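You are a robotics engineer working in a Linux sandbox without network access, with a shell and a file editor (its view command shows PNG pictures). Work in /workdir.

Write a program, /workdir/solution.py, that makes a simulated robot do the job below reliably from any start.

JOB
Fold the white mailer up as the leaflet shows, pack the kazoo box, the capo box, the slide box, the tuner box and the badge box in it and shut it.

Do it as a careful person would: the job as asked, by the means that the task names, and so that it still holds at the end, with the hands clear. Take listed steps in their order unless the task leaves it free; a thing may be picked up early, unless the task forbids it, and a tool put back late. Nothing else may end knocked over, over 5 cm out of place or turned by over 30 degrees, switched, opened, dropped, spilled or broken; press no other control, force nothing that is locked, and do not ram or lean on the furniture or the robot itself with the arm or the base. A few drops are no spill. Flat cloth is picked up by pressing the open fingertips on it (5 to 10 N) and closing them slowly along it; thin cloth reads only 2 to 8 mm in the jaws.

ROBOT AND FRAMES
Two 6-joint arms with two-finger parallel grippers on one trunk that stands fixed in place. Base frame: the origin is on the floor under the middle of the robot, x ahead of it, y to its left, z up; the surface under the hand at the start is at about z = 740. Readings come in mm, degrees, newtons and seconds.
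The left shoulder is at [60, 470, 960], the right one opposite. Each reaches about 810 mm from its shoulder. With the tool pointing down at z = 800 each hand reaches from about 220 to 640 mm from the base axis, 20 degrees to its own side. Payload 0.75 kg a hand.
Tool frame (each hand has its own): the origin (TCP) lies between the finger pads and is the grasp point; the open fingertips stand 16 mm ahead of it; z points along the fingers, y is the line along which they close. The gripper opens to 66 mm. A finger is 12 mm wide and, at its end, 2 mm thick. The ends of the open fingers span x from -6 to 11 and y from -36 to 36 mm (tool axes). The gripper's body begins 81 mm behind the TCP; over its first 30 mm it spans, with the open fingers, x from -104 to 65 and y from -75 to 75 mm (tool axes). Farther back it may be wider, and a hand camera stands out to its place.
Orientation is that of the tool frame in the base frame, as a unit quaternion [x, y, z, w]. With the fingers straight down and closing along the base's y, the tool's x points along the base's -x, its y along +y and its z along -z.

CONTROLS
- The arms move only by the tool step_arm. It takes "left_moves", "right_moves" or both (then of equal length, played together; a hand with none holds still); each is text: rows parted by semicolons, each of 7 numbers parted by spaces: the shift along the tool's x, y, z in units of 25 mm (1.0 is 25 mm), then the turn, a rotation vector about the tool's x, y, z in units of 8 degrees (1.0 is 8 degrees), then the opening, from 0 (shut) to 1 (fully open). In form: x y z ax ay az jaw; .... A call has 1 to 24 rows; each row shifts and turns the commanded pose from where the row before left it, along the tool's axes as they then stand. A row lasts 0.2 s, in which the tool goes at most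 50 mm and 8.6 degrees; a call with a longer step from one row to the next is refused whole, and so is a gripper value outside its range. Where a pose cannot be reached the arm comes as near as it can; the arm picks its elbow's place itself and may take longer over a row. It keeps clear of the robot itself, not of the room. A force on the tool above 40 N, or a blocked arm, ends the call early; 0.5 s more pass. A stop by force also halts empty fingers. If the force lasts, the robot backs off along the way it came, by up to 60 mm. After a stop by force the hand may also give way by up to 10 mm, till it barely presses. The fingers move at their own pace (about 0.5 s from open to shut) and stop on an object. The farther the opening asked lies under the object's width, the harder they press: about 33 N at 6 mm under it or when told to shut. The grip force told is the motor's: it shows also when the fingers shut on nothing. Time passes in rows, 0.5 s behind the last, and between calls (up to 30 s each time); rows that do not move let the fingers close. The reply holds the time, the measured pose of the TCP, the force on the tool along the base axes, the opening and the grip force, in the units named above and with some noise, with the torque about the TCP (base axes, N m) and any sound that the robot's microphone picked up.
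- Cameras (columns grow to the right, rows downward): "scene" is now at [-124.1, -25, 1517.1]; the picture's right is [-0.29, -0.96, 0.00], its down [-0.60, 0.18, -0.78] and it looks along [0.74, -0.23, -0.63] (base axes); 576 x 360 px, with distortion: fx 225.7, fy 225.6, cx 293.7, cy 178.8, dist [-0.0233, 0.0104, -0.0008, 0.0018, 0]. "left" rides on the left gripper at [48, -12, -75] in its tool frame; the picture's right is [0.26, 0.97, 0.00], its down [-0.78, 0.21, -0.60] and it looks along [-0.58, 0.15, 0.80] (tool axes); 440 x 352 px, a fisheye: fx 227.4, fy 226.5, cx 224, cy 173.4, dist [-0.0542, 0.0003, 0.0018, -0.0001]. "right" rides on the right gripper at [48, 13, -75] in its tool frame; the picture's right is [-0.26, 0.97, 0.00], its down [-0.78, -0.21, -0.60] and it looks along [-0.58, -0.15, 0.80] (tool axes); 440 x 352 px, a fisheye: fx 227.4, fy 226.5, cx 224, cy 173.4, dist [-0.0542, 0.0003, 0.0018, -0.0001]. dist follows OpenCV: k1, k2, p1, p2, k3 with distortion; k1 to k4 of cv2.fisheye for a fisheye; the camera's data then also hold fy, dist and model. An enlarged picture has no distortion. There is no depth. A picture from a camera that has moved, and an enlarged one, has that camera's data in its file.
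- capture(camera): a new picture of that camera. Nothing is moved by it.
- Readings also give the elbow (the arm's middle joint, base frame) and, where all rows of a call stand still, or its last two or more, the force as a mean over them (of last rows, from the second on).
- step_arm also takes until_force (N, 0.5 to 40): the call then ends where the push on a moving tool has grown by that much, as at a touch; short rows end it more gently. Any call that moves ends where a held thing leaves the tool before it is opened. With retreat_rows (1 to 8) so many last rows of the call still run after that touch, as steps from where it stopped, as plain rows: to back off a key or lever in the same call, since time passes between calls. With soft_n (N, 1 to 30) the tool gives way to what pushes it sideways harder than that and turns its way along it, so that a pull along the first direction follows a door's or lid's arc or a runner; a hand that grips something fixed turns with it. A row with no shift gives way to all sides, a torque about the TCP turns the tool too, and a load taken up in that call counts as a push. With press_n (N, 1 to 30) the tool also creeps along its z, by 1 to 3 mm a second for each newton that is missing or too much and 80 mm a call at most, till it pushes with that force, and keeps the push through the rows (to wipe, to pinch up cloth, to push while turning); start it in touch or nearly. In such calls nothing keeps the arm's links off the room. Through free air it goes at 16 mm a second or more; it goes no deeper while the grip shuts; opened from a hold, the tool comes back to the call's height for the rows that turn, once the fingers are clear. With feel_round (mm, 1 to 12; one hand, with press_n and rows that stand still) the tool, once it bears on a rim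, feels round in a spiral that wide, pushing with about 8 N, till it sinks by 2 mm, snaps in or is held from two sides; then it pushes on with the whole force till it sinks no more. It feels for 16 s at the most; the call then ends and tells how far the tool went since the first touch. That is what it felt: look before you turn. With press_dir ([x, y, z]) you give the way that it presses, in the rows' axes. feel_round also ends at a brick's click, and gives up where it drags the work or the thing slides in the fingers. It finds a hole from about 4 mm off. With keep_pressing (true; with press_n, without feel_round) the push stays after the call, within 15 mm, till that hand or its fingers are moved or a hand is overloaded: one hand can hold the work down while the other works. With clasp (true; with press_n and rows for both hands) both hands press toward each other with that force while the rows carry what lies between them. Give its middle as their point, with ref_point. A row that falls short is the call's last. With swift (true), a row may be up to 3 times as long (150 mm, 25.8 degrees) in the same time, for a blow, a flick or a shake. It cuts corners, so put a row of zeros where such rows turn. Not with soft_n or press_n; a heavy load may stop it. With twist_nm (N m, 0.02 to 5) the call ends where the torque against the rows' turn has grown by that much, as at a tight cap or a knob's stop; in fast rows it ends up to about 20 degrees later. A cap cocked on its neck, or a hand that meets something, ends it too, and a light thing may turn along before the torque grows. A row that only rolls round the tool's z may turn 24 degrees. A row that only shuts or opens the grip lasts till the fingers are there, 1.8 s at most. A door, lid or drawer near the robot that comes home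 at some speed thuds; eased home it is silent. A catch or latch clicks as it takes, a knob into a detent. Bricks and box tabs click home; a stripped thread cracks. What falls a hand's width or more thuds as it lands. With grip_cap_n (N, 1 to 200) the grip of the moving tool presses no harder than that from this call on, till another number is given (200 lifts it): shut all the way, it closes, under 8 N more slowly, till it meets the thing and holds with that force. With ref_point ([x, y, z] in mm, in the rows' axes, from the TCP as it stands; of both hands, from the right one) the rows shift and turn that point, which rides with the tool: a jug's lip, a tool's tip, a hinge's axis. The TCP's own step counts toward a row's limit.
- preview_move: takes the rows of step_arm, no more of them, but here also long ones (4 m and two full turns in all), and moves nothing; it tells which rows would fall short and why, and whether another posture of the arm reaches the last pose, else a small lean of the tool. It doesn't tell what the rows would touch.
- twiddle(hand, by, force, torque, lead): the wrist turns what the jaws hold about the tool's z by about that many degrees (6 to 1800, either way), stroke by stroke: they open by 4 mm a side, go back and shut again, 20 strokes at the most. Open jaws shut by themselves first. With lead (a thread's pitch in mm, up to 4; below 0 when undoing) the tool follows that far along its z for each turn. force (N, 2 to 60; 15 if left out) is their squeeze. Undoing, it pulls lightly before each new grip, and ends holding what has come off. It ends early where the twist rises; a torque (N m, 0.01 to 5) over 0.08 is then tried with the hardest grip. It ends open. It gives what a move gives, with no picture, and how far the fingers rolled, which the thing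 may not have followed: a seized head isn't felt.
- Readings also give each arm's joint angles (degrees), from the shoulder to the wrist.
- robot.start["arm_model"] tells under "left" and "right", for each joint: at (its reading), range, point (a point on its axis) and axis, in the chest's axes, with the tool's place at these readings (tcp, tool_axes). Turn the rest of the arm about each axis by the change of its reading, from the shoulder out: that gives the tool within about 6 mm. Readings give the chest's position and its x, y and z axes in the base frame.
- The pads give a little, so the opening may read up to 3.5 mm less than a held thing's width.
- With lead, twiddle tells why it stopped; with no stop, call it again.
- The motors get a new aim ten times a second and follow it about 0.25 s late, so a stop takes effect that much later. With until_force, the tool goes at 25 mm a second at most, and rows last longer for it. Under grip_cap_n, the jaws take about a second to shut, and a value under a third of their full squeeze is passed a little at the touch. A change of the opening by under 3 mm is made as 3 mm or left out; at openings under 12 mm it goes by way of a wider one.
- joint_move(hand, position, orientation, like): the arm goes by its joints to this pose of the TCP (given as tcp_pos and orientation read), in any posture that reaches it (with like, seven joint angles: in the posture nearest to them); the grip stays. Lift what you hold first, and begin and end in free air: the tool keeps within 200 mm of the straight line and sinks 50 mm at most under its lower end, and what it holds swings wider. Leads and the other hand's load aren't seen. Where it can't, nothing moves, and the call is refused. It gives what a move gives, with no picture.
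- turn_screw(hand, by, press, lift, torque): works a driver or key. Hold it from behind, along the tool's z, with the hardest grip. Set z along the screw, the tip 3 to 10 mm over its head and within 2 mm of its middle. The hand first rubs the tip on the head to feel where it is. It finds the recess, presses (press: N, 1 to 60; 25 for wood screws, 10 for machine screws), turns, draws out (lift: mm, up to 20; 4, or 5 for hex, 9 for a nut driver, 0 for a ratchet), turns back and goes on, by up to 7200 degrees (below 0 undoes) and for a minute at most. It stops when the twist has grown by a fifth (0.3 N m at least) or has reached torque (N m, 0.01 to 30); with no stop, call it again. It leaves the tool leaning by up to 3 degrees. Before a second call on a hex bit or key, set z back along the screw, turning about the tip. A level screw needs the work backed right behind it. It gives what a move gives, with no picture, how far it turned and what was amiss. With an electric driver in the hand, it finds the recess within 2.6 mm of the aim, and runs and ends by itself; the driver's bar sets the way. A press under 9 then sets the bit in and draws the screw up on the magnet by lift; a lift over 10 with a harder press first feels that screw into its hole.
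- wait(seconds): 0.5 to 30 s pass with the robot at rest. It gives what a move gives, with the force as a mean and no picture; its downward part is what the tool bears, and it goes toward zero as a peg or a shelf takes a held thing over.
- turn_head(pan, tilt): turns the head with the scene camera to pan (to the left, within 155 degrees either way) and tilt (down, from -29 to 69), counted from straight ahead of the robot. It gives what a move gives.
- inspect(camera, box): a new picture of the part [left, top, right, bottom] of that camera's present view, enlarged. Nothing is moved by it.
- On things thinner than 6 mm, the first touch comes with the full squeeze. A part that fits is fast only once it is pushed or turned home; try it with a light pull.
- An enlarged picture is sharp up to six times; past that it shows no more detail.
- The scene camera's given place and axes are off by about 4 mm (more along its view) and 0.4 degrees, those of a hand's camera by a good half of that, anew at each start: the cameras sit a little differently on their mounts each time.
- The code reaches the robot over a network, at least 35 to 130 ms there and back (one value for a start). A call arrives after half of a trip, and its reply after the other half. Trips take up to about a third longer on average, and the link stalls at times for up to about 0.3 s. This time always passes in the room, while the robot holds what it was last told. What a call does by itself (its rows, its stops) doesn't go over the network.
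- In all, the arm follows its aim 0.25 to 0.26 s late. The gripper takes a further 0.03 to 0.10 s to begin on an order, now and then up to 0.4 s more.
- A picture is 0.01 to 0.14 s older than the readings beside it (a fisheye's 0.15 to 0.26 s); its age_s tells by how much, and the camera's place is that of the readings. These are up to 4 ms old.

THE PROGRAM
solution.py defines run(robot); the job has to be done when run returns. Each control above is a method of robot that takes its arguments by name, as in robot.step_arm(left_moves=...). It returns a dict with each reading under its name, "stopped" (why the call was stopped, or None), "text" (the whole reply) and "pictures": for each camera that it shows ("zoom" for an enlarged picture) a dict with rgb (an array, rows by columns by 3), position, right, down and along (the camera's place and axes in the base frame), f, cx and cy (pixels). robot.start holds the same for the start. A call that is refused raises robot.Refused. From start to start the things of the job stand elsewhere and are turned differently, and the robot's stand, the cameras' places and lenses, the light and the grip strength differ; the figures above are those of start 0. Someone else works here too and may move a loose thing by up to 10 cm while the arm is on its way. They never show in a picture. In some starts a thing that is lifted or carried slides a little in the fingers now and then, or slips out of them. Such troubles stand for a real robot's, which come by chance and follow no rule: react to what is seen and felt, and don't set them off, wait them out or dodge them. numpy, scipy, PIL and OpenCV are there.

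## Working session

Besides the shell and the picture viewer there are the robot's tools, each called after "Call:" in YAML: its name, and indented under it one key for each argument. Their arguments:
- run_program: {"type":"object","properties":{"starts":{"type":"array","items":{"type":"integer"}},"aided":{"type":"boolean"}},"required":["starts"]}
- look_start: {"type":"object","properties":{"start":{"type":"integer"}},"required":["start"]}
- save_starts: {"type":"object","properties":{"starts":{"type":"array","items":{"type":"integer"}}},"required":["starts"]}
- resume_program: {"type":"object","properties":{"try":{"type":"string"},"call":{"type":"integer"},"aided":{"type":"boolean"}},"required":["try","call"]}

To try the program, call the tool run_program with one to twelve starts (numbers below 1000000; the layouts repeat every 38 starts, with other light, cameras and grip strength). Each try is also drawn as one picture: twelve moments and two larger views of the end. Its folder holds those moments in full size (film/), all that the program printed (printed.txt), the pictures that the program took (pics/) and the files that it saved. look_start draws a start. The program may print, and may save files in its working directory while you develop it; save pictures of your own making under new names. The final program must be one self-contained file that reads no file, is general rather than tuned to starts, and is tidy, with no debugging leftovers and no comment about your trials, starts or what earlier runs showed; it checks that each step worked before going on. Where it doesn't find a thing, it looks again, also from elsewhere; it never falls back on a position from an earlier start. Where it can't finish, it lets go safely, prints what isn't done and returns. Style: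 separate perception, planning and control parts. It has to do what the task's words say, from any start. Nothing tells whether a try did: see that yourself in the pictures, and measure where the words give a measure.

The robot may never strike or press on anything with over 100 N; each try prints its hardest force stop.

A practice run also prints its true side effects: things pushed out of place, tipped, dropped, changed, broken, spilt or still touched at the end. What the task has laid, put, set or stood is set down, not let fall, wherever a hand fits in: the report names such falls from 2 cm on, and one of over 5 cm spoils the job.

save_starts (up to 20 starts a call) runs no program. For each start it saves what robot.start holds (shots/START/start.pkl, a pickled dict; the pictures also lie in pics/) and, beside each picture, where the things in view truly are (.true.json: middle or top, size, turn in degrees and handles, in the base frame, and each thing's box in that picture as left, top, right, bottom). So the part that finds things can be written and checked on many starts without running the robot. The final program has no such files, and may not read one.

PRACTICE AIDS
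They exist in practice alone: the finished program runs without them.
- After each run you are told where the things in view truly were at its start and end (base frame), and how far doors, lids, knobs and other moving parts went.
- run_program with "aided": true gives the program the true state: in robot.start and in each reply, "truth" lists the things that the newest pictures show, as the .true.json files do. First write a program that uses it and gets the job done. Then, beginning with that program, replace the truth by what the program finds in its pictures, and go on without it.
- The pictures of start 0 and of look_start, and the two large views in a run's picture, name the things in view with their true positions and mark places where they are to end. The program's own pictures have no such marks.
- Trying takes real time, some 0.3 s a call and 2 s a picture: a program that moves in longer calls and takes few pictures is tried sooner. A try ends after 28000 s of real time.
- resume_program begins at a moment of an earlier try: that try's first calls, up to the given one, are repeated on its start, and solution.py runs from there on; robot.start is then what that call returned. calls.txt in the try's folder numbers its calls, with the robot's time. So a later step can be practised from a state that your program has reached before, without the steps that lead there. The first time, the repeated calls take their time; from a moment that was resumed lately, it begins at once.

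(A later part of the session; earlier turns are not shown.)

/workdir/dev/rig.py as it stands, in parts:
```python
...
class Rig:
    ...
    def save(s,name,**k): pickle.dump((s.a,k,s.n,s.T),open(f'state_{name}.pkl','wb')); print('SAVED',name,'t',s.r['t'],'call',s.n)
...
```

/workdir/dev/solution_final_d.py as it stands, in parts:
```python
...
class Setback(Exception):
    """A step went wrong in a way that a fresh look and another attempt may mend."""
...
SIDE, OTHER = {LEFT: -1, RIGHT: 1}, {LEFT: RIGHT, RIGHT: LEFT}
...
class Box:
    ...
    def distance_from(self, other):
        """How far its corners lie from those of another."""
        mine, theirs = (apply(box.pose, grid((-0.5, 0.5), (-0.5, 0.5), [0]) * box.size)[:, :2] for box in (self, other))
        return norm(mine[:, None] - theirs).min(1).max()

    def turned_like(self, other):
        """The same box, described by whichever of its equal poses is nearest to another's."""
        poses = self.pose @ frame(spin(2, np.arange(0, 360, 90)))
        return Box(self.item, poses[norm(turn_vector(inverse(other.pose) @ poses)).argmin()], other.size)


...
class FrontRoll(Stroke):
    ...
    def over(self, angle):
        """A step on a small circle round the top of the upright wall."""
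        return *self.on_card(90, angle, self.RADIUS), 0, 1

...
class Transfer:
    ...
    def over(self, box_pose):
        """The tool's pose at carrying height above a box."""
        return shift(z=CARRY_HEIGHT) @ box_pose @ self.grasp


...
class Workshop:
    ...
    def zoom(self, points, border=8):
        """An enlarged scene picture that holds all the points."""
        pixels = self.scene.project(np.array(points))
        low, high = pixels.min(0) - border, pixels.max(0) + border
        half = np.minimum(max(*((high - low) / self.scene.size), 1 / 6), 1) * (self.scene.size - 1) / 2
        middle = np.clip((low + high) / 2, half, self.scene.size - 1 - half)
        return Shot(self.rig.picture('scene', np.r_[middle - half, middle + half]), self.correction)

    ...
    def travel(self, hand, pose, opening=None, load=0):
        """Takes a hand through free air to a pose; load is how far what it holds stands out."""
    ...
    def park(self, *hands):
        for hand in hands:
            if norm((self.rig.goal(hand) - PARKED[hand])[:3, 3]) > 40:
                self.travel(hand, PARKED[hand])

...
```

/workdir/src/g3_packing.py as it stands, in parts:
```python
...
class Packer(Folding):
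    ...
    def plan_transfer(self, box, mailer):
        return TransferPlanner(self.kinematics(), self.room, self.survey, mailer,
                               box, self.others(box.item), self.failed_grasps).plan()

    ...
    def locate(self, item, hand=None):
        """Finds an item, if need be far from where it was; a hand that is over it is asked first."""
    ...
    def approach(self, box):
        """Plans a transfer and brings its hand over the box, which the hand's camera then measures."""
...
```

```bash
cd /workdir; sed -n 1,92p src/g3_packing.py; sed -n 140,240p src/g3_packing.py
```

```text
# ======================================================================================================
# The job: packing
# ======================================================================================================

class Packer(Folding):
    """Puts the boxes in the tray, one after the other."""
    PLAIN, FAINT = 0.64, 0.45       # merits of a box that is surely seen, and of one that barely is

    def __init__(self, robot):
        super().__init__(robot)
        self.packed, self.failed_grasps, self.tray = [], [], np.eye(4)

    def loose(self):
        return [item for item in ITEMS if item.name not in self.packed]

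    def others(self, item):
        return [box for name, box in self.boxes.items() if name != item.name]

    def follow_tray(self):
        """The packed boxes have gone wherever the tray has."""
        for name in self.packed:
            self.boxes[name].pose = self.mailer.pose @ inverse(self.tray) @ self.boxes[name].pose
        self.tray = self.mailer.pose

    def plan_transfer(self, box, mailer):
        return TransferPlanner(self.kinematics(), self.room, self.survey, mailer,
                               box, self.others(box.item), self.failed_grasps).plan()

    def box_views(self, item, hand):
        """Ever more pictures in which an item may be found: the head's first, then the hands' from above."""
        known, tray = self.boxes.get(item.name), self.mailer.pose[:3, 3]
        if hand:
            yield self.hand_view(hand)
        if known:
            yield self.view(self.zoom(known.skin(), 25))
        self.park(LEFT, RIGHT)
        board = np.array([*np.argwhere(self.survey.board).mean(0) * CELL + [MAP_X[0], MAP_Y[0]], TABLE])
        likeliest = known.pose[:3, 3] if known else board
        spots = sorted(grid((330, 560), (-480, -240, 0, 240), [TABLE]), key=lambda spot: norm(spot - likeliest))
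        for spot in [likeliest, tray, *spots]:
            yield self.view(self.zoom(spot + grid((-160, 160), (-160, 160), (0, 40)), 0))
        for spot in [likeliest, tray, *spots]:
            peek = plan_peek(self.kinematics(), self.room, spot)
            if peek:
                self.park(OTHER[peek[0]])
                self.travel(*peek, FULL_OPENING)
                yield self.hand_view(peek[0])

    def find(self, item, view):
        return BoxFinder(view, item, self.mailer, self.survey.board, self.others(item)).find(self.boxes.get(item.name))

    def locate(self, item, hand=None):
        """Finds an item, if need be far from where it was; a hand that is over it is asked first."""
        known, best = self.boxes.get(item.name), (None, self.FAINT)
        for view in self.box_views(item, hand):
            box, merit = self.find(item, view)
            merit += 0.15 * bool(box and known and box.distance_from(known) < 8)
            best = max(best, (box, merit), key=lambda each: each[1])
            if merit > self.PLAIN:
                break
        if not best[0]:
            raise Setback(f'the {item.name} is not to be seen')
        self.boxes[item.name] = best[0]
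        return best[0]

    def pack_next(self):
        """Takes the next box to its slot, or a part of the way there."""
        self.park(LEFT, RIGHT)
        self.follow_tray()
        boxes = [self.locate(item) for item in self.loose()]
        box, transfer = self.approach(boxes[0])
        self.failed_grasps.append((transfer.hand, box.pose @ transfer.grasp))
        (self.carry_box if transfer.width else self.slide_box)(box, transfer)
        self.failed_grasps.clear()
        if transfer.into_tray:
            self.packed.append(box.item.name)
            self.check_tray()

    def approach(self, box):
        """Plans a transfer and brings its hand over the box, which the hand's camera then measures."""
        for _ in range(4):
            transfer = self.plan_transfer(box, self.mailer)
            self.park(OTHER[transfer.hand])
            self.failed_grasps.append((transfer.hand, box.pose @ transfer.grasp))
            self.travel(transfer.hand, transfer.over(box.pose), transfer.opening)
            self.failed_grasps.pop()
            planned, box = box, self.locate(box.item, transfer.hand)
            if box.distance_from(planned) < 7 and abs((box.pose - planned.pose)[2, 3]) < 12:
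                return box.turned_like(planned), transfer
        raise Setback(f'the {box.item.name} does not stay where it was seen')

    def slide_box(self, box, transfer):
    def deliver(self, box, transfer):
        rig, hand, tray = self.rig, transfer.hand, self.mailer.pose
        rig.line(hand, shift(z=CARRY_HEIGHT) @ rig.goal(hand))
        self.check_held(box, transfer)
        self.travel(hand, transfer.over(transfer.goal), load=25)
        self.check_held(box, transfer)
        goal = transfer.goal
        if transfer.into_tray:
            self.look()
            goal = self.mailer.pose @ inverse(tray) @ goal
            if norm((goal - transfer.goal)[:3, 3]) > 20:
                raise Setback('the mailer has been moved')
        self.set_down(box, transfer, goal)

    def set_down(self, box, transfer, goal):
        rig, hand, pose = self.rig, transfer.hand, goal @ transfer.grasp
        rig.line(hand, transfer.over(goal), shift(z=22) @ pose)
        rig.settle(hand)
        rig.line(hand, shift(z=-1) @ pose, step=4)
        self.check_held(box, transfer)
        rig.grip(hand, transfer.width + 12)
        rig.line(hand, shift(z=CARRY_HEIGHT + 10) @ pose)
        self.boxes[box.item.name] = Box(box.item, goal, box.size)

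    def put_back(self, box, transfer):
        """Returns a box that is still held to where it was taken from."""
        rig, hand = self.rig, transfer.hand
        if rig.opening(hand) > 10:
            rig.line(hand, shift(z=max(TABLE + CARRY_HEIGHT + 20 - rig.goal(hand)[2, 3], 0)) @ rig.goal(hand))
            self.travel(hand, transfer.over(box.pose), load=25)
            self.set_down(box, transfer, box.pose)

    def check_tray(self):
        """Looks whether the last box, or when the tray is full every box, lies in its slot."""
        self.park(LEFT, RIGHT)
        self.expect(slack=4)
        self.look()
        self.follow_tray()
        for item in ITEMS:
            if item.name in self.packed[-1:] or len(self.packed) == len(ITEMS):
                box = self.locate(item)
                if min(box.distance_from(Box(item, slot, box.size)) for slot in slot_poses(item, self.mailer)) > 14:
                    self.packed.remove(item.name)
                    raise Setback(f'the {item.name} does not lie in its slot')
```

```bash
cd /workdir; cat src/g2_folding.py; cat src/g4_run.py
```

```text
# ======================================================================================================
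# The job: folding and closing the mailer
# ======================================================================================================

class Folding(Workshop):
    """The steps that work on the card. Each ends with a look, and raises Setback if it achieved nothing."""

    def __init__(self, robot):
        super().__init__(robot)
        self.finished, self.latch_presses, self.lid_presses = set(), 0, 0
        self.extra_strokes = dict.fromkeys(CREASES, 0)

    def bound(self, stroke):
        return stroke.bind(self.kinematics(), self.room, self.mailer.pose)

    def confirm(self, name, at_least):
        if self.mailer.angles[name] < at_least:
            raise Setback(f'the {name} stands at {self.mailer.angles[name]:.0f} degrees only')

    # ---- moving the whole mailer

    def move_mailer(self, move):
        self.park(LEFT)
        (self.drag if isinstance(move.stroke, Drag) else self.carry)(move.stroke)
        self.expect(place=move.place, slack=25)
        self.look_well()

    def drag(self, stroke):
        rig, first, last = self.rig, stroke.stations[0], stroke.stations[-1]
        self.reach(RIGHT, stroke.at(first, 80), 0)
        rig.line(RIGHT, stroke.at(first, 10))
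        rig.settle(RIGHT)
        rig.line(RIGHT, stroke.at(first, 1), step=4)
        rig.bear(RIGHT, 9)
        rig.grip(RIGHT, 0, rows=2)
        rig.line(RIGHT, *[stroke.at(moved, 1) for moved in stroke.stations], step=6)
        rig.bear(RIGHT, 0)
        rig.line(RIGHT, stroke.at(last, 80))

    def take_wall(self, stroke, opening):
        self.reach(RIGHT, shift(z=65) @ stroke.at(), opening)
        self.rig.line(RIGHT, shift(z=30) @ stroke.at())
        self.rig.settle(RIGHT)
        self.rig.line(RIGHT, stroke.at(), step=8)
        self.rig.grip(RIGHT, 0, FULL_SQUEEZE, rows=6)

    def carry(self, stroke):
        rig = self.rig
        self.take_wall(stroke, 44)
        rig.line(RIGHT, *[stroke.at(moved=moved) for moved in stroke.stations], angle=3)
        rig.settle(RIGHT)
        rig.grip(RIGHT, 36)
        rig.line(RIGHT, shift(z=65) @ stroke.at(moved=stroke.stations[-1]))

    # ---- side walls, wings and tuck flap

    def fold(self, name):
        """One stroke of the straddling fingers, which leaves the panel some degrees higher."""
        rig, crease, angle = self.rig, CREASES[name], self.mailer.angles[name]
        self.extra_strokes[name] += angle >= crease.enough
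        self.park(LEFT)
        stroke = self.bound(Straddle(crease, angle))
        press = self.land(stroke, 28 if stroke.flat else 23 if stroke.lifting else 19)
        path = stroke.clear_path()
        if stroke.lifting:
            rig.bear(RIGHT, press, stroke.pad(FULL_OPENING - 5), (7 if stroke.flat else 5) * stroke.inward())
            rig.grip(RIGHT, 45, crease.squeeze, rows=3 if crease.squeeze > 8 else 7)
        with contextlib.suppress(Setback):
            rig.follow(RIGHT, [stroke.at(*step) for step in path], path[:, 1] - (12 if stroke.lifting else 1),
                       grip_cap_n=crease.squeeze if stroke.lifting else 30)
        for push in (0.5 * press, 2, 0):
            with contextlib.suppress(Setback):
                rig.bear(RIGHT, push, stroke.pad(FULL_OPENING))
                back = stroke.way_back(path, rig.goal(RIGHT), rig.opening(RIGHT))
                rig.follow(RIGHT, [stroke.at(*step) for step in back], back[:, 1])
                break
        rig.bear(RIGHT, 0)
        rig.line(RIGHT, stroke.at(5, z=6, back=2), stroke.at(5, z=100, back=4), opening=FULL_OPENING)
        self.expect({name: self.mailer.angles[name] + crease.gain(angle)})
        self.look_well()
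        if name.startswith('far') and norm((rig.goal(RIGHT) - stroke.at())[:3, 3]) < 130:
            self.look_from_hand(name, angle)
        self.confirm(name, min(angle + 2, crease.enough))

    def land(self, stroke, force):
        """Sets the fingers down astride the panel and pins the card with the inner one. Returns the push for that."""
        rig = self.rig
        lean, back = stroke.LANDING_LEAN if stroke.flat else 0, 0 if stroke.lifting else 10
        self.reach(RIGHT, stroke.at(lean, z=95, back=back), FULL_OPENING)
        rig.line(RIGHT, stroke.at(lean, z=stroke.edge(stroke.angle)[1] + (18 if stroke.flat else 12), back=back))
        rig.settle(RIGHT)
        if not stroke.lifting:
            rig.line(RIGHT, stroke.at(z=9, back=back), stroke.at(z=9), step=5)
        rig.line(RIGHT, shift(z=2.5) @ (stroke.on_outer_finger(lean) if stroke.flat else stroke.at()), step=4)
        rise, push = rig.touch_down(RIGHT, force, stroke.pad(FULL_OPENING))
        if abs(rise) > 8:
            raise Setback('the fingers did not come down where the table should be')
        stroke.base = shift(z=2.5 + rise) @ stroke.base
        if stroke.flat:
            stroke.start_at(self.level(stroke))
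        return push

    def level(self, stroke):
        """Rocks the hand on its outer finger till the inner one bears and the outer one begins to rise."""
        pads, heights = stroke.pad(FULL_OPENING) * [[1, 1, 1], [1, -1, 1]], []
        for lean in span(stroke.LANDING_LEAN, 3, 0.5):
            self.rig.follow(RIGHT, [stroke.on_outer_finger(lean)])
            inner, outer = apply(self.rig.pose(RIGHT), pads)[:, 2]
            if len(heights) > 1 and outer > np.median(heights[-3:]) + 0.25 and inner - outer < CARD + 1.5:
                break
            heights.append(outer)
        return lean

    # ---- ears

    def fold_ear(self, name):
        rig = self.rig
        self.park(LEFT)
        stroke = self.bound(EarRoll(*name.split()[:2], self.mailer.angles))
        rest = rest_angle(stroke.OVERBEND)
        self.reach(RIGHT, stroke.at(stroke.angle, -55), 30)
        rig.line(RIGHT, stroke.at(stroke.angle, -14))
        rig.settle(RIGHT)
        rig.line(RIGHT, stroke.at(stroke.angle), step=8)
        rig.grip(RIGHT, 0, 15, rows=5)
        swing = np.r_[span(stroke.angle, stroke.OVERBEND, 4), span(stroke.OVERBEND, rest, 6)]
        rig.follow(RIGHT, [stroke.at(angle) for angle in swing])
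        rig.grip(RIGHT, 24)
        rig.line(RIGHT, stroke.at(rest, -55), step=10)
        self.expect({name: rest - 6})
        self.look_well()
        self.confirm(name, EAR_FOLDED)

    # ---- the double front wall

    def roll_front_wall(self):
        rig = self.rig
        task = task_for('front wall', self.mailer.angles)
        way = task.ways[task.way_merits(self.kinematics(), self.room, self.mailer.place[None]).argmax()]
        grip, roll, tuck = (self.bound(stroke) for stroke in way)
        self.travel(LEFT, roll.at(*roll.approach[0]), 0)
        self.take_wall(grip, 53)
        shares = np.linspace(0, 1, int(roll.tipping / 1.5) + 1)
        rig.follow(RIGHT, [grip.at(moved=roll.moved(share, 0)) for share in shares])
        rig.line(LEFT, *[roll.at(*step) for step in roll.approach[1:]])
        rig.settle(LEFT)
        for steps in (roll.approach[-1:] + roll.onset, roll.onset[-1:] + roll.lift):
            steps = roll.fine_steps(steps)
            rig.follow_both({LEFT: [roll.at(*step) for step in steps],
                             RIGHT: [grip.at(moved=roll.moved(*step[2:])) for step in steps]})
            rig.bear(RIGHT, 8)
        slid = roll.moved(0, 1)
        self.expect({'front wall': 80}, place_of(grip.base @ slid), 10)
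        self.look()
        if self.mailer.angles['front wall'] < 30:
            raise Setback('the fingers did not get under the front wall')
        rig.line(RIGHT, grip.at(92, moved=slid @ shift(x=-4)), step=1.5, angle=1.5)
        with contextlib.suppress(Setback):
            for (inward, down), steps in roll.turn_in:
                rig.bear(LEFT, down, sideways=inward * roll.inward())
                rig.line(LEFT, *[roll.at(*step) for step in steps], step=3)
        rig.bear(LEFT, 11)
        rig.grip(LEFT, 0, rows=1)
        rig.bear(RIGHT, 0)
        rig.grip(RIGHT, 46)
        rig.line(RIGHT, grip.at(92, -70, slid))
        self.expect({**AGENDA['front wall'], 'wall top': 72, 'inner wall': 20}, slack=10)
        self.look()
        self.tuck_in(tuck, roll)

    def tuck_in(self, stroke, roll):
        """Takes the inner wall over from the left hand, which then leaves, and draws it against the front wall."""
        rig = self.rig
        stroke.rebase(self.mailer.pose)
        self.travel(RIGHT, stroke.at(*stroke.HOVER[0]), stroke.HOVER[0][3])
        self.expect(slack=12)
        self.look()
        self.confirm('front wall', 64)
        stroke.rebase(self.mailer.pose)
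        rig.line(RIGHT, *[stroke.at(*step) for step in stroke.HOVER[1:]], step=10)
        rig.settle(RIGHT)
        rig.bear(RIGHT, 5)
        rig.follow(RIGHT, *stroke.path(stroke.LAND), grip_cap_n=FULL_SQUEEZE)
        rig.bear(LEFT, 0)
        rig.line(LEFT, *[roll.at(*step) for step in roll.LEAVE], step=10)
        rig.follow(RIGHT, *stroke.path(stroke.DRAW))
        rig.grip(RIGHT, 0, rows=4)
        rig.bear(RIGHT, 0)
        if not 4 < rig.opening(RIGHT) < 30:
            raise Setback('the inner wall has slipped away')
        self.fasten_wall(stroke, roll)

    def fasten_wall(self, stroke, roll):
        """Gets the tabs of the pinched double wall into their slots, and lets go of it."""
        rig = self.rig
        thicknesses = [self.enter_tabs(stroke) for _ in range(4) if rig.clicks < TABS]
        if rig.clicks < TABS and thicknesses[-1] < 4 * CARD:
            self.press_wall_top(stroke, roll)
        rig.line(RIGHT, stroke.astride(12, 14), opening=30)
        rig.line(RIGHT, stroke.astride(20, 14), opening=FULL_OPENING)
        rig.grip(RIGHT, FULL_OPENING, rows=2)
        rig.line(RIGHT, stroke.astride(20, 100))
        self.park(LEFT)
        self.expect(AGENDA['latch' if rig.clicks >= TABS else 'front wall'], slack=10)
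        self.look_well()
        self.confirm('front wall', 80)

    def enter_tabs(self, stroke):
        """Leans the hand on the lightly held double wall, which rubs the inner wall's tabs down into their slots.

        Returns how thick the wall was in the first, firm grip.
        """
        rig = self.rig
        rig.line(RIGHT, stroke.astride(12, 14), opening=30)
        rig.line(RIGHT, stroke.astride(10, 11), step=2)
        rig.settle(RIGHT)
        rig.grip(RIGHT, 0, FULL_SQUEEZE, rows=6)
        thickness = rig.opening(RIGHT)
        rig.follow(RIGHT, [stroke.wedged(lean) for lean in (0, 0, 0, *span(0, 20, 2))], grip_cap_n=8)
        return thickness

    def press_wall_top(self, stroke, roll):
        """A steep wall top keeps the tabs too high: the left fingertips press it down while they are entered."""
        rig = self.rig
        rig.follow(RIGHT, [stroke.wedged(lean) for lean in span(20, 0, 4)])
        self.expect({**LATCHED, 'wall top': 60, 'inner wall': 120}, slack=8)
        self.look()
        roll.base = self.mailer.pose
        rig.line(LEFT, roll.at(-20, 85), step=10)
        for u in roll.PRESSES:
            rig.line(LEFT, roll.at(u, 72), step=8)
            rig.settle(LEFT)
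            rig.line(LEFT, roll.at(u, 59), step=3)
            rig.touch_down(LEFT, 25, TIP)
            rig.grip(LEFT, 0, rows=2)
            if rig.clicks < TABS:
                self.enter_tabs(stroke)
            rig.bear(LEFT, 0)
            rig.line(LEFT, roll.at(u + 3, 72), step=8)
            if rig.clicks >= TABS:
                break
        rig.line(LEFT, roll.at(-20, 85), roll.at(-60, 110), step=10)

    def latch(self):
        rig, stroke = self.rig, self.bound(TopPress())
        self.park(LEFT)
        self.reach(RIGHT, stroke.at(120), 0)
        rig.line(RIGHT, stroke.at(68))
        rig.settle(RIGHT)
        rig.line(RIGHT, stroke.at(58), step=3)
        rig.touch_down(RIGHT, 30, TIP)
        rig.grip(RIGHT, 0, rows=2)
        rig.bear(RIGHT, 0)
        rig.line(RIGHT, stroke.at(120))
        self.latch_presses += 1
        self.expect(slack=4)
        self.look_well()
        self.confirm('front wall', 80)

    # ---- back wall and lid

    def raise_back_wall(self):
        """With the tray held down, sets the back ears square and creases the back wall against them."""
        rig = self.rig
        clamp = self.bound(Clamp())
        self.park(RIGHT)
        self.reach(LEFT, clamp.at(-70, 30), 34)
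        rig.line(LEFT, clamp.at(-12, 10))
        rig.settle(LEFT)
        rig.line(LEFT, clamp.at(20), step=6)
        rig.grip(LEFT, 0, FULL_SQUEEZE, rows=5)
        rig.bear(LEFT, 12)
        rig.grip(LEFT, 0, rows=2)
        self.expect(slack=5)
        self.look()
        for side in SIDES:
            if self.mailer.angles[f'{side} back ear'] < EAR_SQUARE:
                self.flatten_ear(side)
        self.lift_lid()
        rig.bear(LEFT, 0)
        rig.grip(LEFT, 22)
        rig.line(LEFT, clamp.at(-25, 35), clamp.at(-40, 120))
        self.park(LEFT, RIGHT)
        self.expect(slack=5)
        self.look_well()
        self.confirm('back wall', BACK_WALL_CREASED)

    def flatten_ear(self, side):
        rig = self.rig
        stroke = self.bound(EarFlatten(side, self.mailer.angles[f'{side} back ear']))
        self.travel(RIGHT, stroke.at(stroke.angle - 16, 70), 0)
        rig.line(RIGHT, stroke.at(stroke.angle - 16), step=10)
        rig.settle(RIGHT)
        sweep = np.r_[span(stroke.angle - 10, stroke.OVERBEND, 8), span(stroke.OVERBEND, 85, 12)]
        rig.follow(RIGHT, [stroke.at(angle) for angle in sweep] + [stroke.at(85, up) for up in (10, 25, 45, 70)])
        self.expect({stroke.name: 90})

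    def lift_lid(self):
        rig = self.rig
        stroke = self.bound(LidLift(self.mailer.angles))
        self.travel(RIGHT, stroke.at(stroke.start, -55), 34)
        rig.line(RIGHT, stroke.at(stroke.start, -12), step=10)
        rig.settle(RIGHT)
        rig.line(RIGHT, stroke.at(stroke.start), step=8)
        rig.grip(RIGHT, 0, 15, rows=5)
        for first, last in ((stroke.start, 45), (45, 80), (80, stroke.TOP)):
            rig.follow(RIGHT, [stroke.at(angle) for angle in span(first, last, 2.5)])
            rig.settle(RIGHT, 1)
        rig.follow(RIGHT, [stroke.at(angle) for angle in span(stroke.TOP, stroke.RELEASE, 3)])
        rig.grip(RIGHT, 27)
        rig.line(RIGHT, stroke.at(stroke.RELEASE, -50), step=10)
        self.expect({'back wall': 30, 'lid': 0, 'flap': stroke.flap - 4})

    def close_lid(self):
        """Takes up the closing at the stage that the lid is found in."""
        push, tuck, angles = self.bound(LidPush()), self.bound(FlapTuck()), self.mailer.angles
        if angles['lid'] < LID_STUCK:
            self.swing_lid(push, tuck)
            self.tuck_flap(push, tuck)
        else:
            self.park(RIGHT)
            self.reach(LEFT, tuck.point(-150, 110), 0)
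            if not self.mailer.flap_is_in():
                return self.reopen_lid(tuck)
        self.press_lid(tuck)

    def swing_lid(self, push, tuck):
        """Brings the lid most of the way over, and ends with the tray between the two hands."""
        rig = self.rig
        approach, sweep = push.plan(self.mailer.angles['back wall'], self.mailer.angles['lid'])
        self.travel(LEFT, tuck.point(-150, 110), 0)
        self.reach(RIGHT, approach[0], 0)
        rig.line(LEFT, tuck.point(-108, 30), step=10)
        rig.settle(LEFT)
        rig.line(LEFT, tuck.point(-94, 30), step=4)
        rig.line(RIGHT, *approach[1:])
        rig.settle(RIGHT)
        self.expect({'back wall': 52, 'lid': 45}, slack=6)
        for part in sweep:
            rig.line(RIGHT, *part, step=8, angle=4)
            rig.settle(RIGHT, 1)
        openings = span(0, FULL_OPENING, 8)
        rig.follow(RIGHT, [push.at(*push.LOWER[-1], opening=opening) for opening in openings], openings)
        rig.line(RIGHT, *[shift(*back * push.base[:3, 1]) @ push.astride(60) for back in (5, -5)], step=4, angle=3)
        push.felt_at(rig.pose(RIGHT))
        tuck.felt_at(rig.pose(LEFT))
        rig.line(RIGHT, push.astride(60))
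        self.expect({'back wall': 90, 'lid': 60}, slack=6)
        self.look()
        if self.mailer.lid_gap() > 39:
            raise Setback('the lid has not come over')

    def tuck_flap(self, push, tuck):
        rig, (lid, flap, distance) = self.rig, tuck.STEER[0]
        first = min(self.mailer.angles['flap'], 75) - 10
        rig.line(LEFT, tuck.point(-150, 50), tuck.at(lid, first, 70, 30), tuck.at(lid, first, distance, 12), step=10)
        rig.settle(LEFT)
        rig.line(LEFT, *[tuck.at(lid, angle, distance) for angle in span(first, flap, 15)], step=3)
        rig.settle(LEFT, 1)
        self.expect({'back wall': 52, 'lid': 45}, slack=8)
        for step in tuck.STEER[1:]:
            rig.lines({RIGHT: push.astride(step[0] + 4), LEFT: tuck.at(*step)}, 2.5)
        rig.line(LEFT, tuck.point(-115, 85), tuck.point(-105, 112), step=10)

    def press_lid(self, tuck):
        """Presses the lid level, and again when the back wall is free: as that springs back, the lid rises."""
        rig, height = self.rig, LID_TOP - 0.5 - 3 * min(self.lid_presses, 3)
        self.lid_presses += 1
        rig.line(LEFT, tuck.point(-58, 108), step=10)
        rig.settle(LEFT, 1)
        for _ in range(2):
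            rig.line(LEFT, tuck.point(-58, height), step=3)
            rig.grip(LEFT, 0, rows=2)
            rig.line(LEFT, tuck.point(-58, 80))
            if rig.goal(RIGHT)[2, 3] < TABLE + 120:
                rig.line(RIGHT, shift(z=70) @ rig.goal(RIGHT) @ shift(z=-12))
        rig.line(LEFT, tuck.point(-70, 130))
        self.park(LEFT, RIGHT)
        self.expect(AGENDA['lid'], slack=8)
        self.look_well()
        if not self.mailer.is_shut():
            raise Setback('the lid is not shut')

    def reopen_lid(self, tuck):
        """Lifts the lid by a tuck flap that has stayed outside."""
        rig = self.rig
        rig.line(LEFT, tuck.point(-175, 45), tuck.point(-135, 24), tuck.point(-100, 24), step=8)
        rig.line(LEFT, tuck.point(-98, 90), tuck.point(-70, 150), tuck.point(-50, 175), tuck.point(-150, 175), step=6)
        self.park(LEFT)
        self.expect({'back wall': 52, 'lid': 48}, slack=15)
        self.look_well()
# ======================================================================================================
# The job: what comes next, and what to do when it goes wrong
# ======================================================================================================

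class Job(Packer):
    """Works through the agenda, always going by what the pictures show to be done."""
    MOST_SETBACKS, MOST_ROUNDS = 13, 180

    def __init__(self, robot):
        super().__init__(robot)
        self.planner, self.setbacks, self.moves = None, 0, 0

    def is_done(self, step):
        angles, rolled = self.mailer.angles, self.mailer.angles['front wall'] > 80
        if step in ('front wall', 'latch'):
            return self.rig.clicks >= TABS or rolled and (step == 'front wall' or self.latch_presses >= 3)
        if step == 'packing':
            return len(self.packed) == len(ITEMS)
        if step == 'lid':
            return self.mailer.is_shut()
        if step == 'back wall':
            return angles[step] >= BACK_WALL_CREASED or angles['lid'] > LID_CREASED
        if step in LID_PARTS and angles['back wall'] > 10 or step not in LID_PARTS and rolled:
            return True
        aim = CREASES[step].aim(self.extra_strokes[step]) if step in CREASES else EAR_FOLDED
        return angles[step] >= aim - 9 * (step in self.finished)

    def open_steps(self):
        steps = [step for step in AGENDA if not self.is_done(step)]
        self.finished = set(AGENDA) - set(steps)
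        return steps

    def left_undone(self):
        loose = ' and the '.join(item.name for item in self.loose())
        return [f'packing the {loose}' if step == 'packing' else step for step in AGENDA if step not in self.finished]

    def take_step(self, steps):
        """Does the next step, or brings the mailer to a place where it can be done."""
        choices = [step for step in steps if STAGE.get(step, step) == STAGE.get(steps[0], steps[0])]
        self.room = self.planner.room(steps[0])
        step, move = self.planner.choose(choices, self.mailer, self.moves)
        self.moves = self.moves + 1 if move else 0
        if move:
            return self.move_mailer(move)
        attempt = step, self.mailer.place
        try:
            self.do(step)
        except Setback as setback:
            self.planner.failures.append(attempt)
            if isinstance(setback, OutOfReach):
                self.rule_out_places(self.boxes[self.loose()[0].name])
            raise
        self.setbacks = 0

    def rule_out_places(self, box):
        """Strikes out one place for packing after the other, if that leads to one at which the box can be packed."""
        failures, place = list(self.planner.failures), self.mailer.place
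        for _ in range(12):
            self.planner.failures += [('packing', place)] * 2
            move = self.planner.next_move('packing', self.mailer)
            if not move:
                break
            place = move.place
            with contextlib.suppress(OutOfReach):
                self.plan_transfer(box, Mailer(place, self.mailer.angles))
                return
        self.planner.failures = failures

    def do(self, step):
        if step in CREASES:
            self.fold(step)
        elif step.endswith('ear'):
            self.fold_ear(step)
        else:
            {'front wall': self.roll_front_wall, 'latch': self.latch, 'back wall': self.raise_back_wall,
             'packing': self.pack_next, 'lid': self.close_lid}[step]()

    def recover(self):
        """Lets go and looks at everything anew."""
        self.let_go()
        self.expect(slack=15, vague=True)
        self.look_well()

    def carry_out(self):
        self.draw_back()
        troubled = False
        for _ in range(self.MOST_ROUNDS):
            try:
                if not self.planner:
                    self.prepare()
                    self.planner = StationPlanner(self.kinematics(), self.survey)
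                elif troubled:
                    self.recover()
                steps, troubled = self.open_steps(), False
                if not steps:
                    return
                self.take_step(steps)
            except Setback as setback:
                print(f'Setback: {setback}.')
                self.setbacks, troubled = self.setbacks + 1, True
                if self.setbacks > self.MOST_SETBACKS:
                    raise GiveUp('one attempt after the other has failed') from setback
        raise GiveUp('too many attempts')


def run(robot):
    job = Job(robot)
    try:
        job.carry_out()
        print('The mailer is folded, packed and shut.')
        if job.rig.clicks < TABS:
            print('The tabs of the front wall were pressed, but not heard to click home.')
    except (GiveUp, *NOTHING_TO_FIT) as reason:
        print(f'Stopping: {reason}. Not done: {", ".join(job.left_undone())}.')
    job.let_go()
```

```bash
cd /workdir; grep -n "^AGENDA" -B3 -A28 src/*.py | cut -c1-170; grep -n "^STAGE" -A6 src/*.py | cut -c1-170; ls view | head -80; ls | head -40; grep -il leaflet *.md *.txt notes* 2>/dev/null
```

```text
src/e3_stations.py-97-LATCHED = {'front wall': 90, 'wall top': 80, 'inner wall': 100, 'near wall': 89, 'far wall': 89,
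src/e3_stations.py-98-           'near front ear': 90, 'far front ear': 90}
src/e3_stations.py-99-# The steps in their order, with the angles at which each leaves the card.
src/e3_stations.py:100:AGENDA = {
src/e3_stations.py-101-    'near wall': {'near wall': 86}, 'far wall': {'far wall': 86},
src/e3_stations.py-102-    'far front ear': {'far front ear': 75}, 'far back ear': {'far back ear': 75},
src/e3_stations.py-103-    'near front ear': {'near front ear': 75}, 'near back ear': {'near back ear': 75},
src/e3_stations.py-104-    'front wall': {**LATCHED, 'wall top': 72, 'inner wall': 108},
src/e3_stations.py-105-    'latch': LATCHED,
src/e3_stations.py-106-    'far wing': {'far wing': 90}, 'near wing': {'near wing': 90}, 'flap': {'flap': 70},
src/e3_stations.py-107-    'back wall': {'back wall': 30, 'flap': 66, 'near back ear': 90, 'far back ear': 90},
src/e3_stations.py-108-    'packing': {},
src/e3_stations.py-109-    'lid': {'back wall': 89, 'lid': 92, 'flap': 88}}
src/e3_stations.py-110-LID_PARTS = ('far wing', 'near wing', 'flap')
src/e3_stations.py-111-# Steps of one stage may be taken in any order.
src/e3_stations.py-112-STAGE = {step: stage for step in AGENDA for stage in ('near wall', 'far wall', 'ear', 'wing') if step.endswith(stage)}
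src/e3_stations.py-113-STAGE['far wall'] = 'near wall'
src/e3_stations.py-114-
src/e3_stations.py-115-
src/e3_stations.py-116-@dataclass
src/e3_stations.py-117-class Move:
src/e3_stations.py-118-    worth: float
src/e3_stations.py-119-    leeway: float
src/e3_stations.py-120-    place: np.ndarray
src/e3_stations.py-121-    stroke: Stroke
src/e3_stations.py-122-
src/e3_stations.py-123-
src/e3_stations.py-124-class StationPlanner:
src/e3_stations.py-125-    """Chooses places for the mailer that suit a step, and as many of the following steps as may be."""
src/e3_stations.py-126-    PLACES = grid(span(290, 560, 15), span(-510, -90, 15), span(154, 214, 6))
src/e3_stations.py-127-    ENOUGH, GOOD = 1.0, 6.0
src/e3_stations.py-128-    WELL_IN_VIEW, MOST_MOVES = -380, 3
src/e3_stations.py:112:STAGE = {step: stage for step in AGENDA for stage in ('near wall', 'far wall', 'ear', 'wing') if step.endswith(stage)}
src/e3_stations.py:113:STAGE['far wall'] = 'near wall'
src/e3_stations.py-114-
src/e3_stations.py-115-
src/e3_stations.py-116-@dataclass
src/e3_stations.py-117-class Move:
src/e3_stations.py-118-    worth: float
src/e3_stations.py-119-    leeway: float
a.png
all0.png
all20.png
b.png
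cal22.pkl
cal24.pkl
caldata.pkl
end130.png
end131.png
end143.png
fr.pkl
rect_raw.png
tray130.png
tray131.png
tray143.png
dev
pics
runs
shots
solution.py
src
start0
tools
view
```

```bash
cd /workdir; ls pics dev | head -100; grep -rl -i leaflet --include=*.py --include=*.txt --include=*.json . 2>/dev/null | grep -v "^./runs" | head -20; find . -iname "*leaf*" | head
```

```text
dev:
__pycache__
arm0.py
base.py
fit0.py
model.py
ops.py
rig.py
solution_final_a.py
solution_final_b.py
solution_final_c.py
solution_final_d.py
src_before_tidy
src_final_c

pics:
./src/c_mailer.py
./src/e1_room.py
./src/d1_pictures.py
./shots/21/pics/000_scene.true.json
./shots/21/pics/000_right.true.json
./shots/21/pics/000_left.true.json
./shots/6/pics/000_scene.true.json
./shots/6/pics/000_right.true.json
./shots/6/pics/000_left.true.json
./solution.py
./dev/solution_final_c.py
./dev/solution_final_a.py
./dev/solution_final_d.py
./dev/src_before_tidy/c_mailer.py
./dev/src_before_tidy/e1_room.py
./dev/src_before_tidy/d1_pictures.py
./dev/solution_final_b.py
./dev/src_final_c/c_mailer.py
./dev/src_final_c/e1_room.py
./dev/src_final_c/d1_pictures.py
```

View /workdir/start0/pics/000_scene.png

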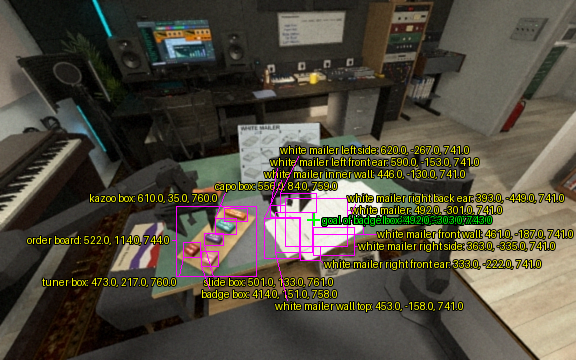

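```bash
cd /workdir; ls runs | sort -n | head -5; ls runs/001* runs/1 2>/dev/null | head; for r in $(ls runs | sort -n | head -3); do find runs/$r -name "*zoom*.png" | head -12; done
```

```text
003_start0
004_start0
005_start0
006_start0
007_start22
runs/003_start0/pics/004_zoom.png
runs/003_start0/pics/005_zoom.png
runs/003_start0/pics/002_zoom.png
runs/004_start0/pics/004_zoom.png
runs/004_start0/pics/008_zoom.png
runs/004_start0/pics/005_zoom.png
runs/004_start0/pics/007_zoom.png
runs/004_start0/pics/010_zoom.png
runs/004_start0/pics/002_zoom.png
runs/005_start0/pics/011_zoom.png
runs/005_start0/pics/021_zoom.png
runs/005_start0/pics/004_zoom.png
runs/005_start0/pics/008_zoom.png
runs/005_start0/pics/005_zoom.png
runs/005_start0/pics/022_zoom.png
runs/005_start0/pics/018_zoom.png
runs/005_start0/pics/012_zoom.png
runs/005_start0/pics/007_zoom.png
runs/005_start0/pics/009_zoom.png
runs/005_start0/pics/014_zoom.png
runs/005_start0/pics/020_zoom.png
```

```bash
cd /workdir; ls runs | head -4; for r in runs/001* runs/002* runs/003*; do echo $r; ls $r/pics 2>/dev/null | grep png; done; python3 -c "
from PIL import Image
import glob
for f in sorted(glob.glob('runs/00[123]*/pics/*zoom.png')): print(f, Image.open(f).size)"
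```

```text
003_start0
004_start0
005_start0
006_start0
runs/001*
runs/002*
runs/003_start0
000_left.png
000_right.png
000_scene.png
002_zoom.png
003_scene.png
004_zoom.png
005_zoom.png
runs/003_start0/pics/002_zoom.png (440, 440)
runs/003_start0/pics/004_zoom.png (576, 358)
runs/003_start0/pics/005_zoom.png (576, 358)
```

```bash
cd /workdir; mkdir -p /tmp/leaf; cat > /tmp/leaf/leaf.py <<'EOF'
import numpy as np
from PIL import Image
def run(robot):
    for i, box in enumerate([(234,120,324,180),(236,122,280,152),(278,122,322,152),(236,145,280,175),(278,145,322,175)]):
        r = robot.inspect(camera='scene', box=list(box))
EOF
python3 - <<'EOF'
from PIL import Image
import glob
fs=sorted(glob.glob('/workdir/runs/003*/pics/*zoom.png'))+sorted(glob.glob('/workdir/runs/004*/pics/*zoom.png'))
W=Image.new('RGB',(576*3,440*3))
for i,f in enumerate(fs[:9]):
    W.paste(Image.open(f),(576*(i%3),440*(i//3)))
W.save('/workdir/view/a.png'); print(fs)
EOF
```

```text
['/workdir/runs/003_start0/pics/002_zoom.png', '/workdir/runs/003_start0/pics/004_zoom.png', '/workdir/runs/003_start0/pics/005_zoom.png', '/workdir/runs/004_start0/pics/002_zoom.png', '/workdir/runs/004_start0/pics/004_zoom.png', '/workdir/runs/004_start0/pics/005_zoom.png', '/workdir/runs/004_start0/pics/007_zoom.png', '/workdir/runs/004_start0/pics/008_zoom.png', '/workdir/runs/004_start0/pics/010_zoom.png']
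```

View /workdir/view/a.png

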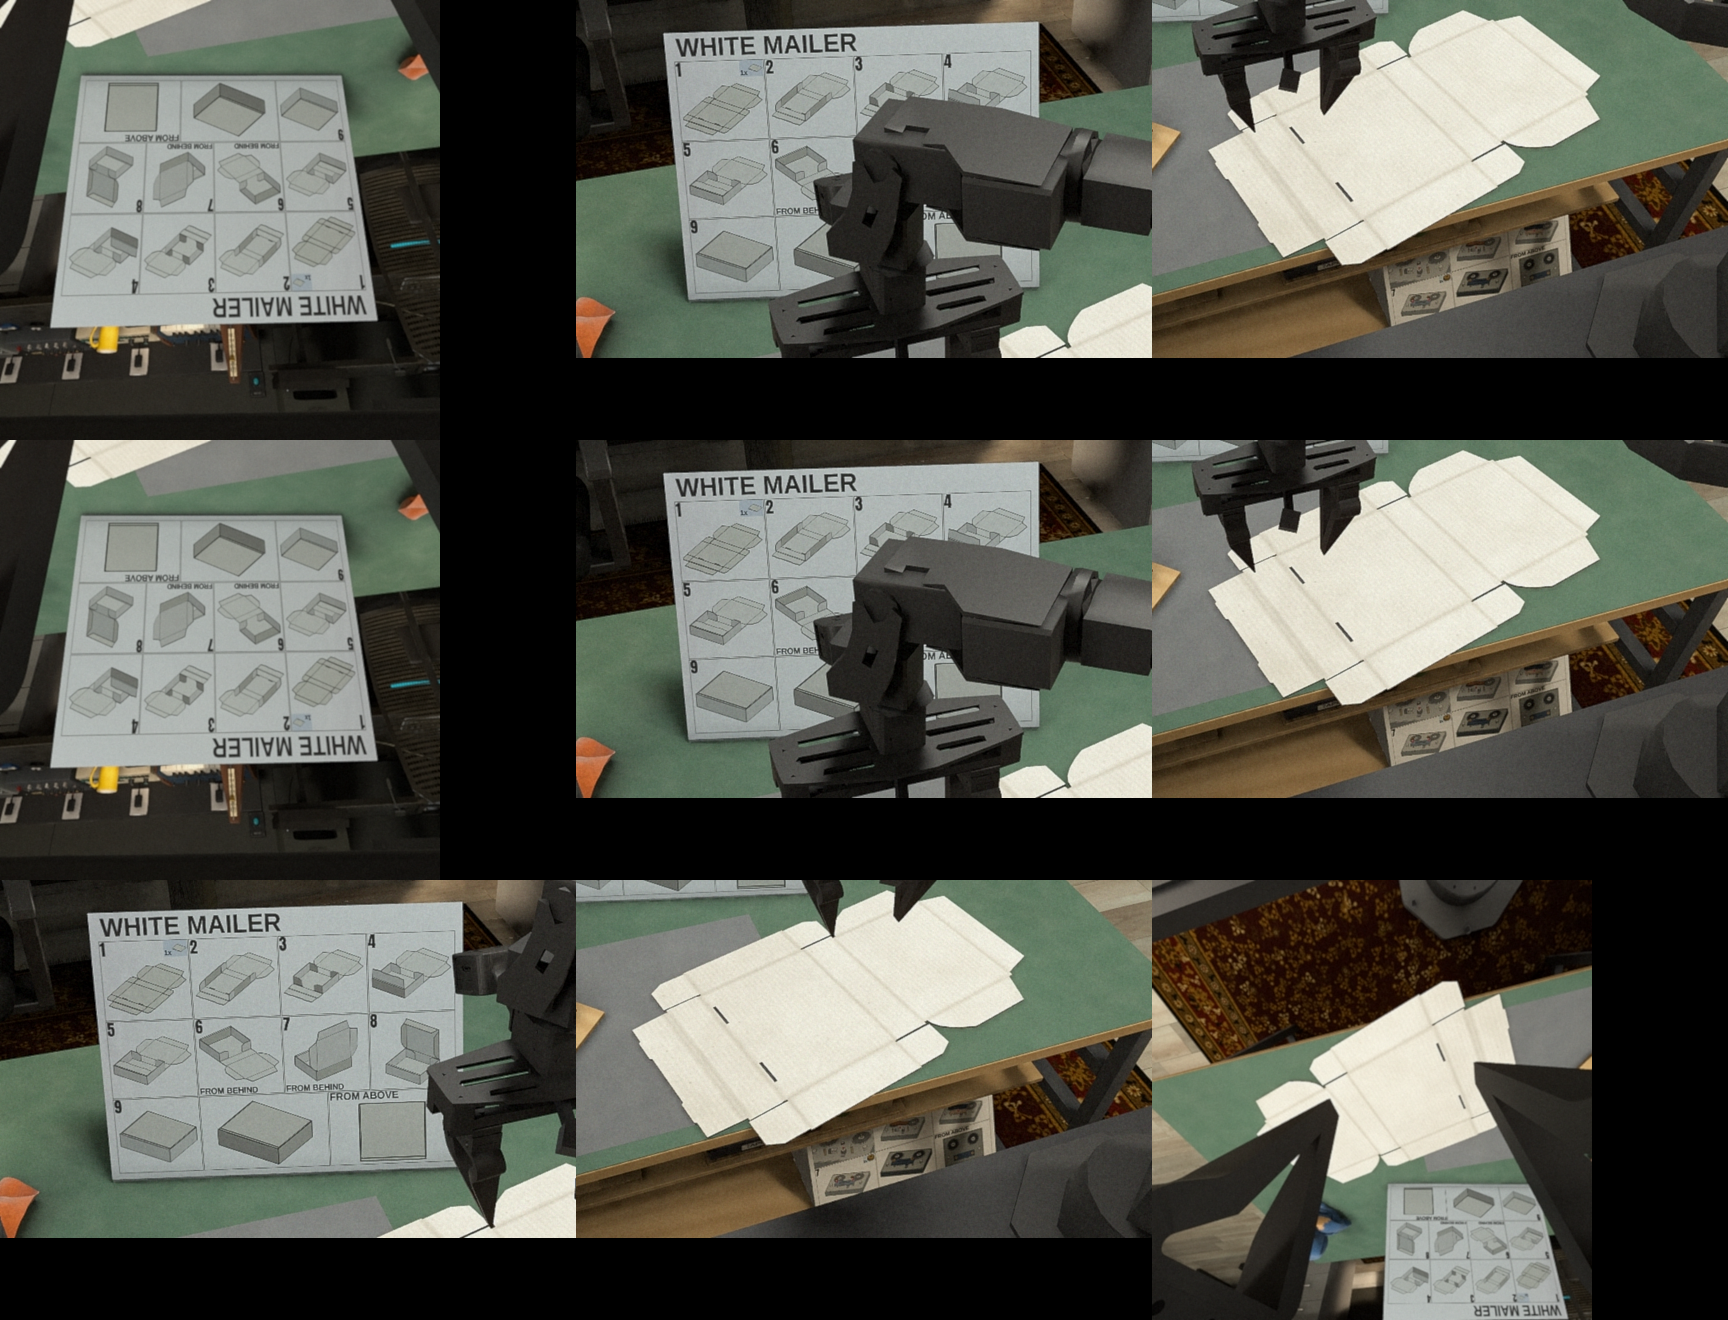

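```bash
cd /workdir; python3 - <<'EOF'
p='src/g3_packing.py'
s=open(p).read()
old=s[s.index("    def approach(self, box):"):s.index("    def slide_box")]
new='''    def approach(self, box):
        """Plans a transfer and brings its hand over the box, which the hand's camera then measures.

        The two hands may see a box in slightly different places: one that sees it twice in the same place is believed.
        """
        sightings = {}
        for _ in range(4):
            transfer = self.plan_transfer(box, self.mailer)
            hand = transfer.hand
            self.park(OTHER[hand])
            self.failed_grasps.append((hand, box.pose @ transfer.grasp))
            self.travel(hand, transfer.over(box.pose), transfer.opening)
            self.failed_grasps.pop()
            planned, box = box, self.locate(box.item, hand)
            leeway = 19 if hand in sightings and box.distance_from(sightings[hand]) < 5 else 7
            if box.distance_from(planned) < leeway and abs((box.pose - planned.pose)[2, 3]) < 12:
                return box.turned_like(planned), transfer
            sightings[hand] = box
        raise Setback(f'the {box.item.name} does not stay where it was seen')

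'''
open(p,'w').write(s.replace(old,new))
EOF
ls -d runs/143*; cat runs/143*147*/printed.txt; ls runs/143*147*/pics | wc -l; grep -n "" runs/143*147*/calls.txt | sed -n 1,3p | cut -c1-200; cat tools/last2.py
```

```text
runs/143_start133
runs/143_start134
runs/143_start136
runs/143_start137
runs/143_start140
runs/143_start141
runs/143_start142
runs/143_start143
runs/143_start144
runs/143_start145
runs/143_start146
runs/143_start147
Setback: the front wall stands at 49 degrees only.
Setback: the front wall stands at 57 degrees only.
Setback: the capo box is not held.
The mailer is folded, packed and shut.
540
1:1 1.9 s joint_move
2:2 3.6 s step_arm
3:3 4.4 s joint_move
import sys, glob, os, cv2, numpy as np
ims=[]
for d in sorted(glob.glob(f'/workdir/runs/{sys.argv[1]}_*'), key=lambda d:int(d.split('start')[-1])):
    z=sorted(glob.glob(d+'/pics/*_zoom.png'), key=lambda p:int(os.path.basename(p).split('_')[0]))
    i=cv2.resize(cv2.imread(z[-2]),(400,250),interpolation=cv2.INTER_AREA)
    cv2.putText(i,os.path.basename(d),(5,18),0,.6,(0,0,255),2); ims.append(i)
while len(ims)%3: ims.append(ims[0]*0)
cv2.imwrite('/workdir/view/a.png',np.vstack([np.hstack(ims[k:k+3]) for k in range(0,len(ims),3)]))
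```

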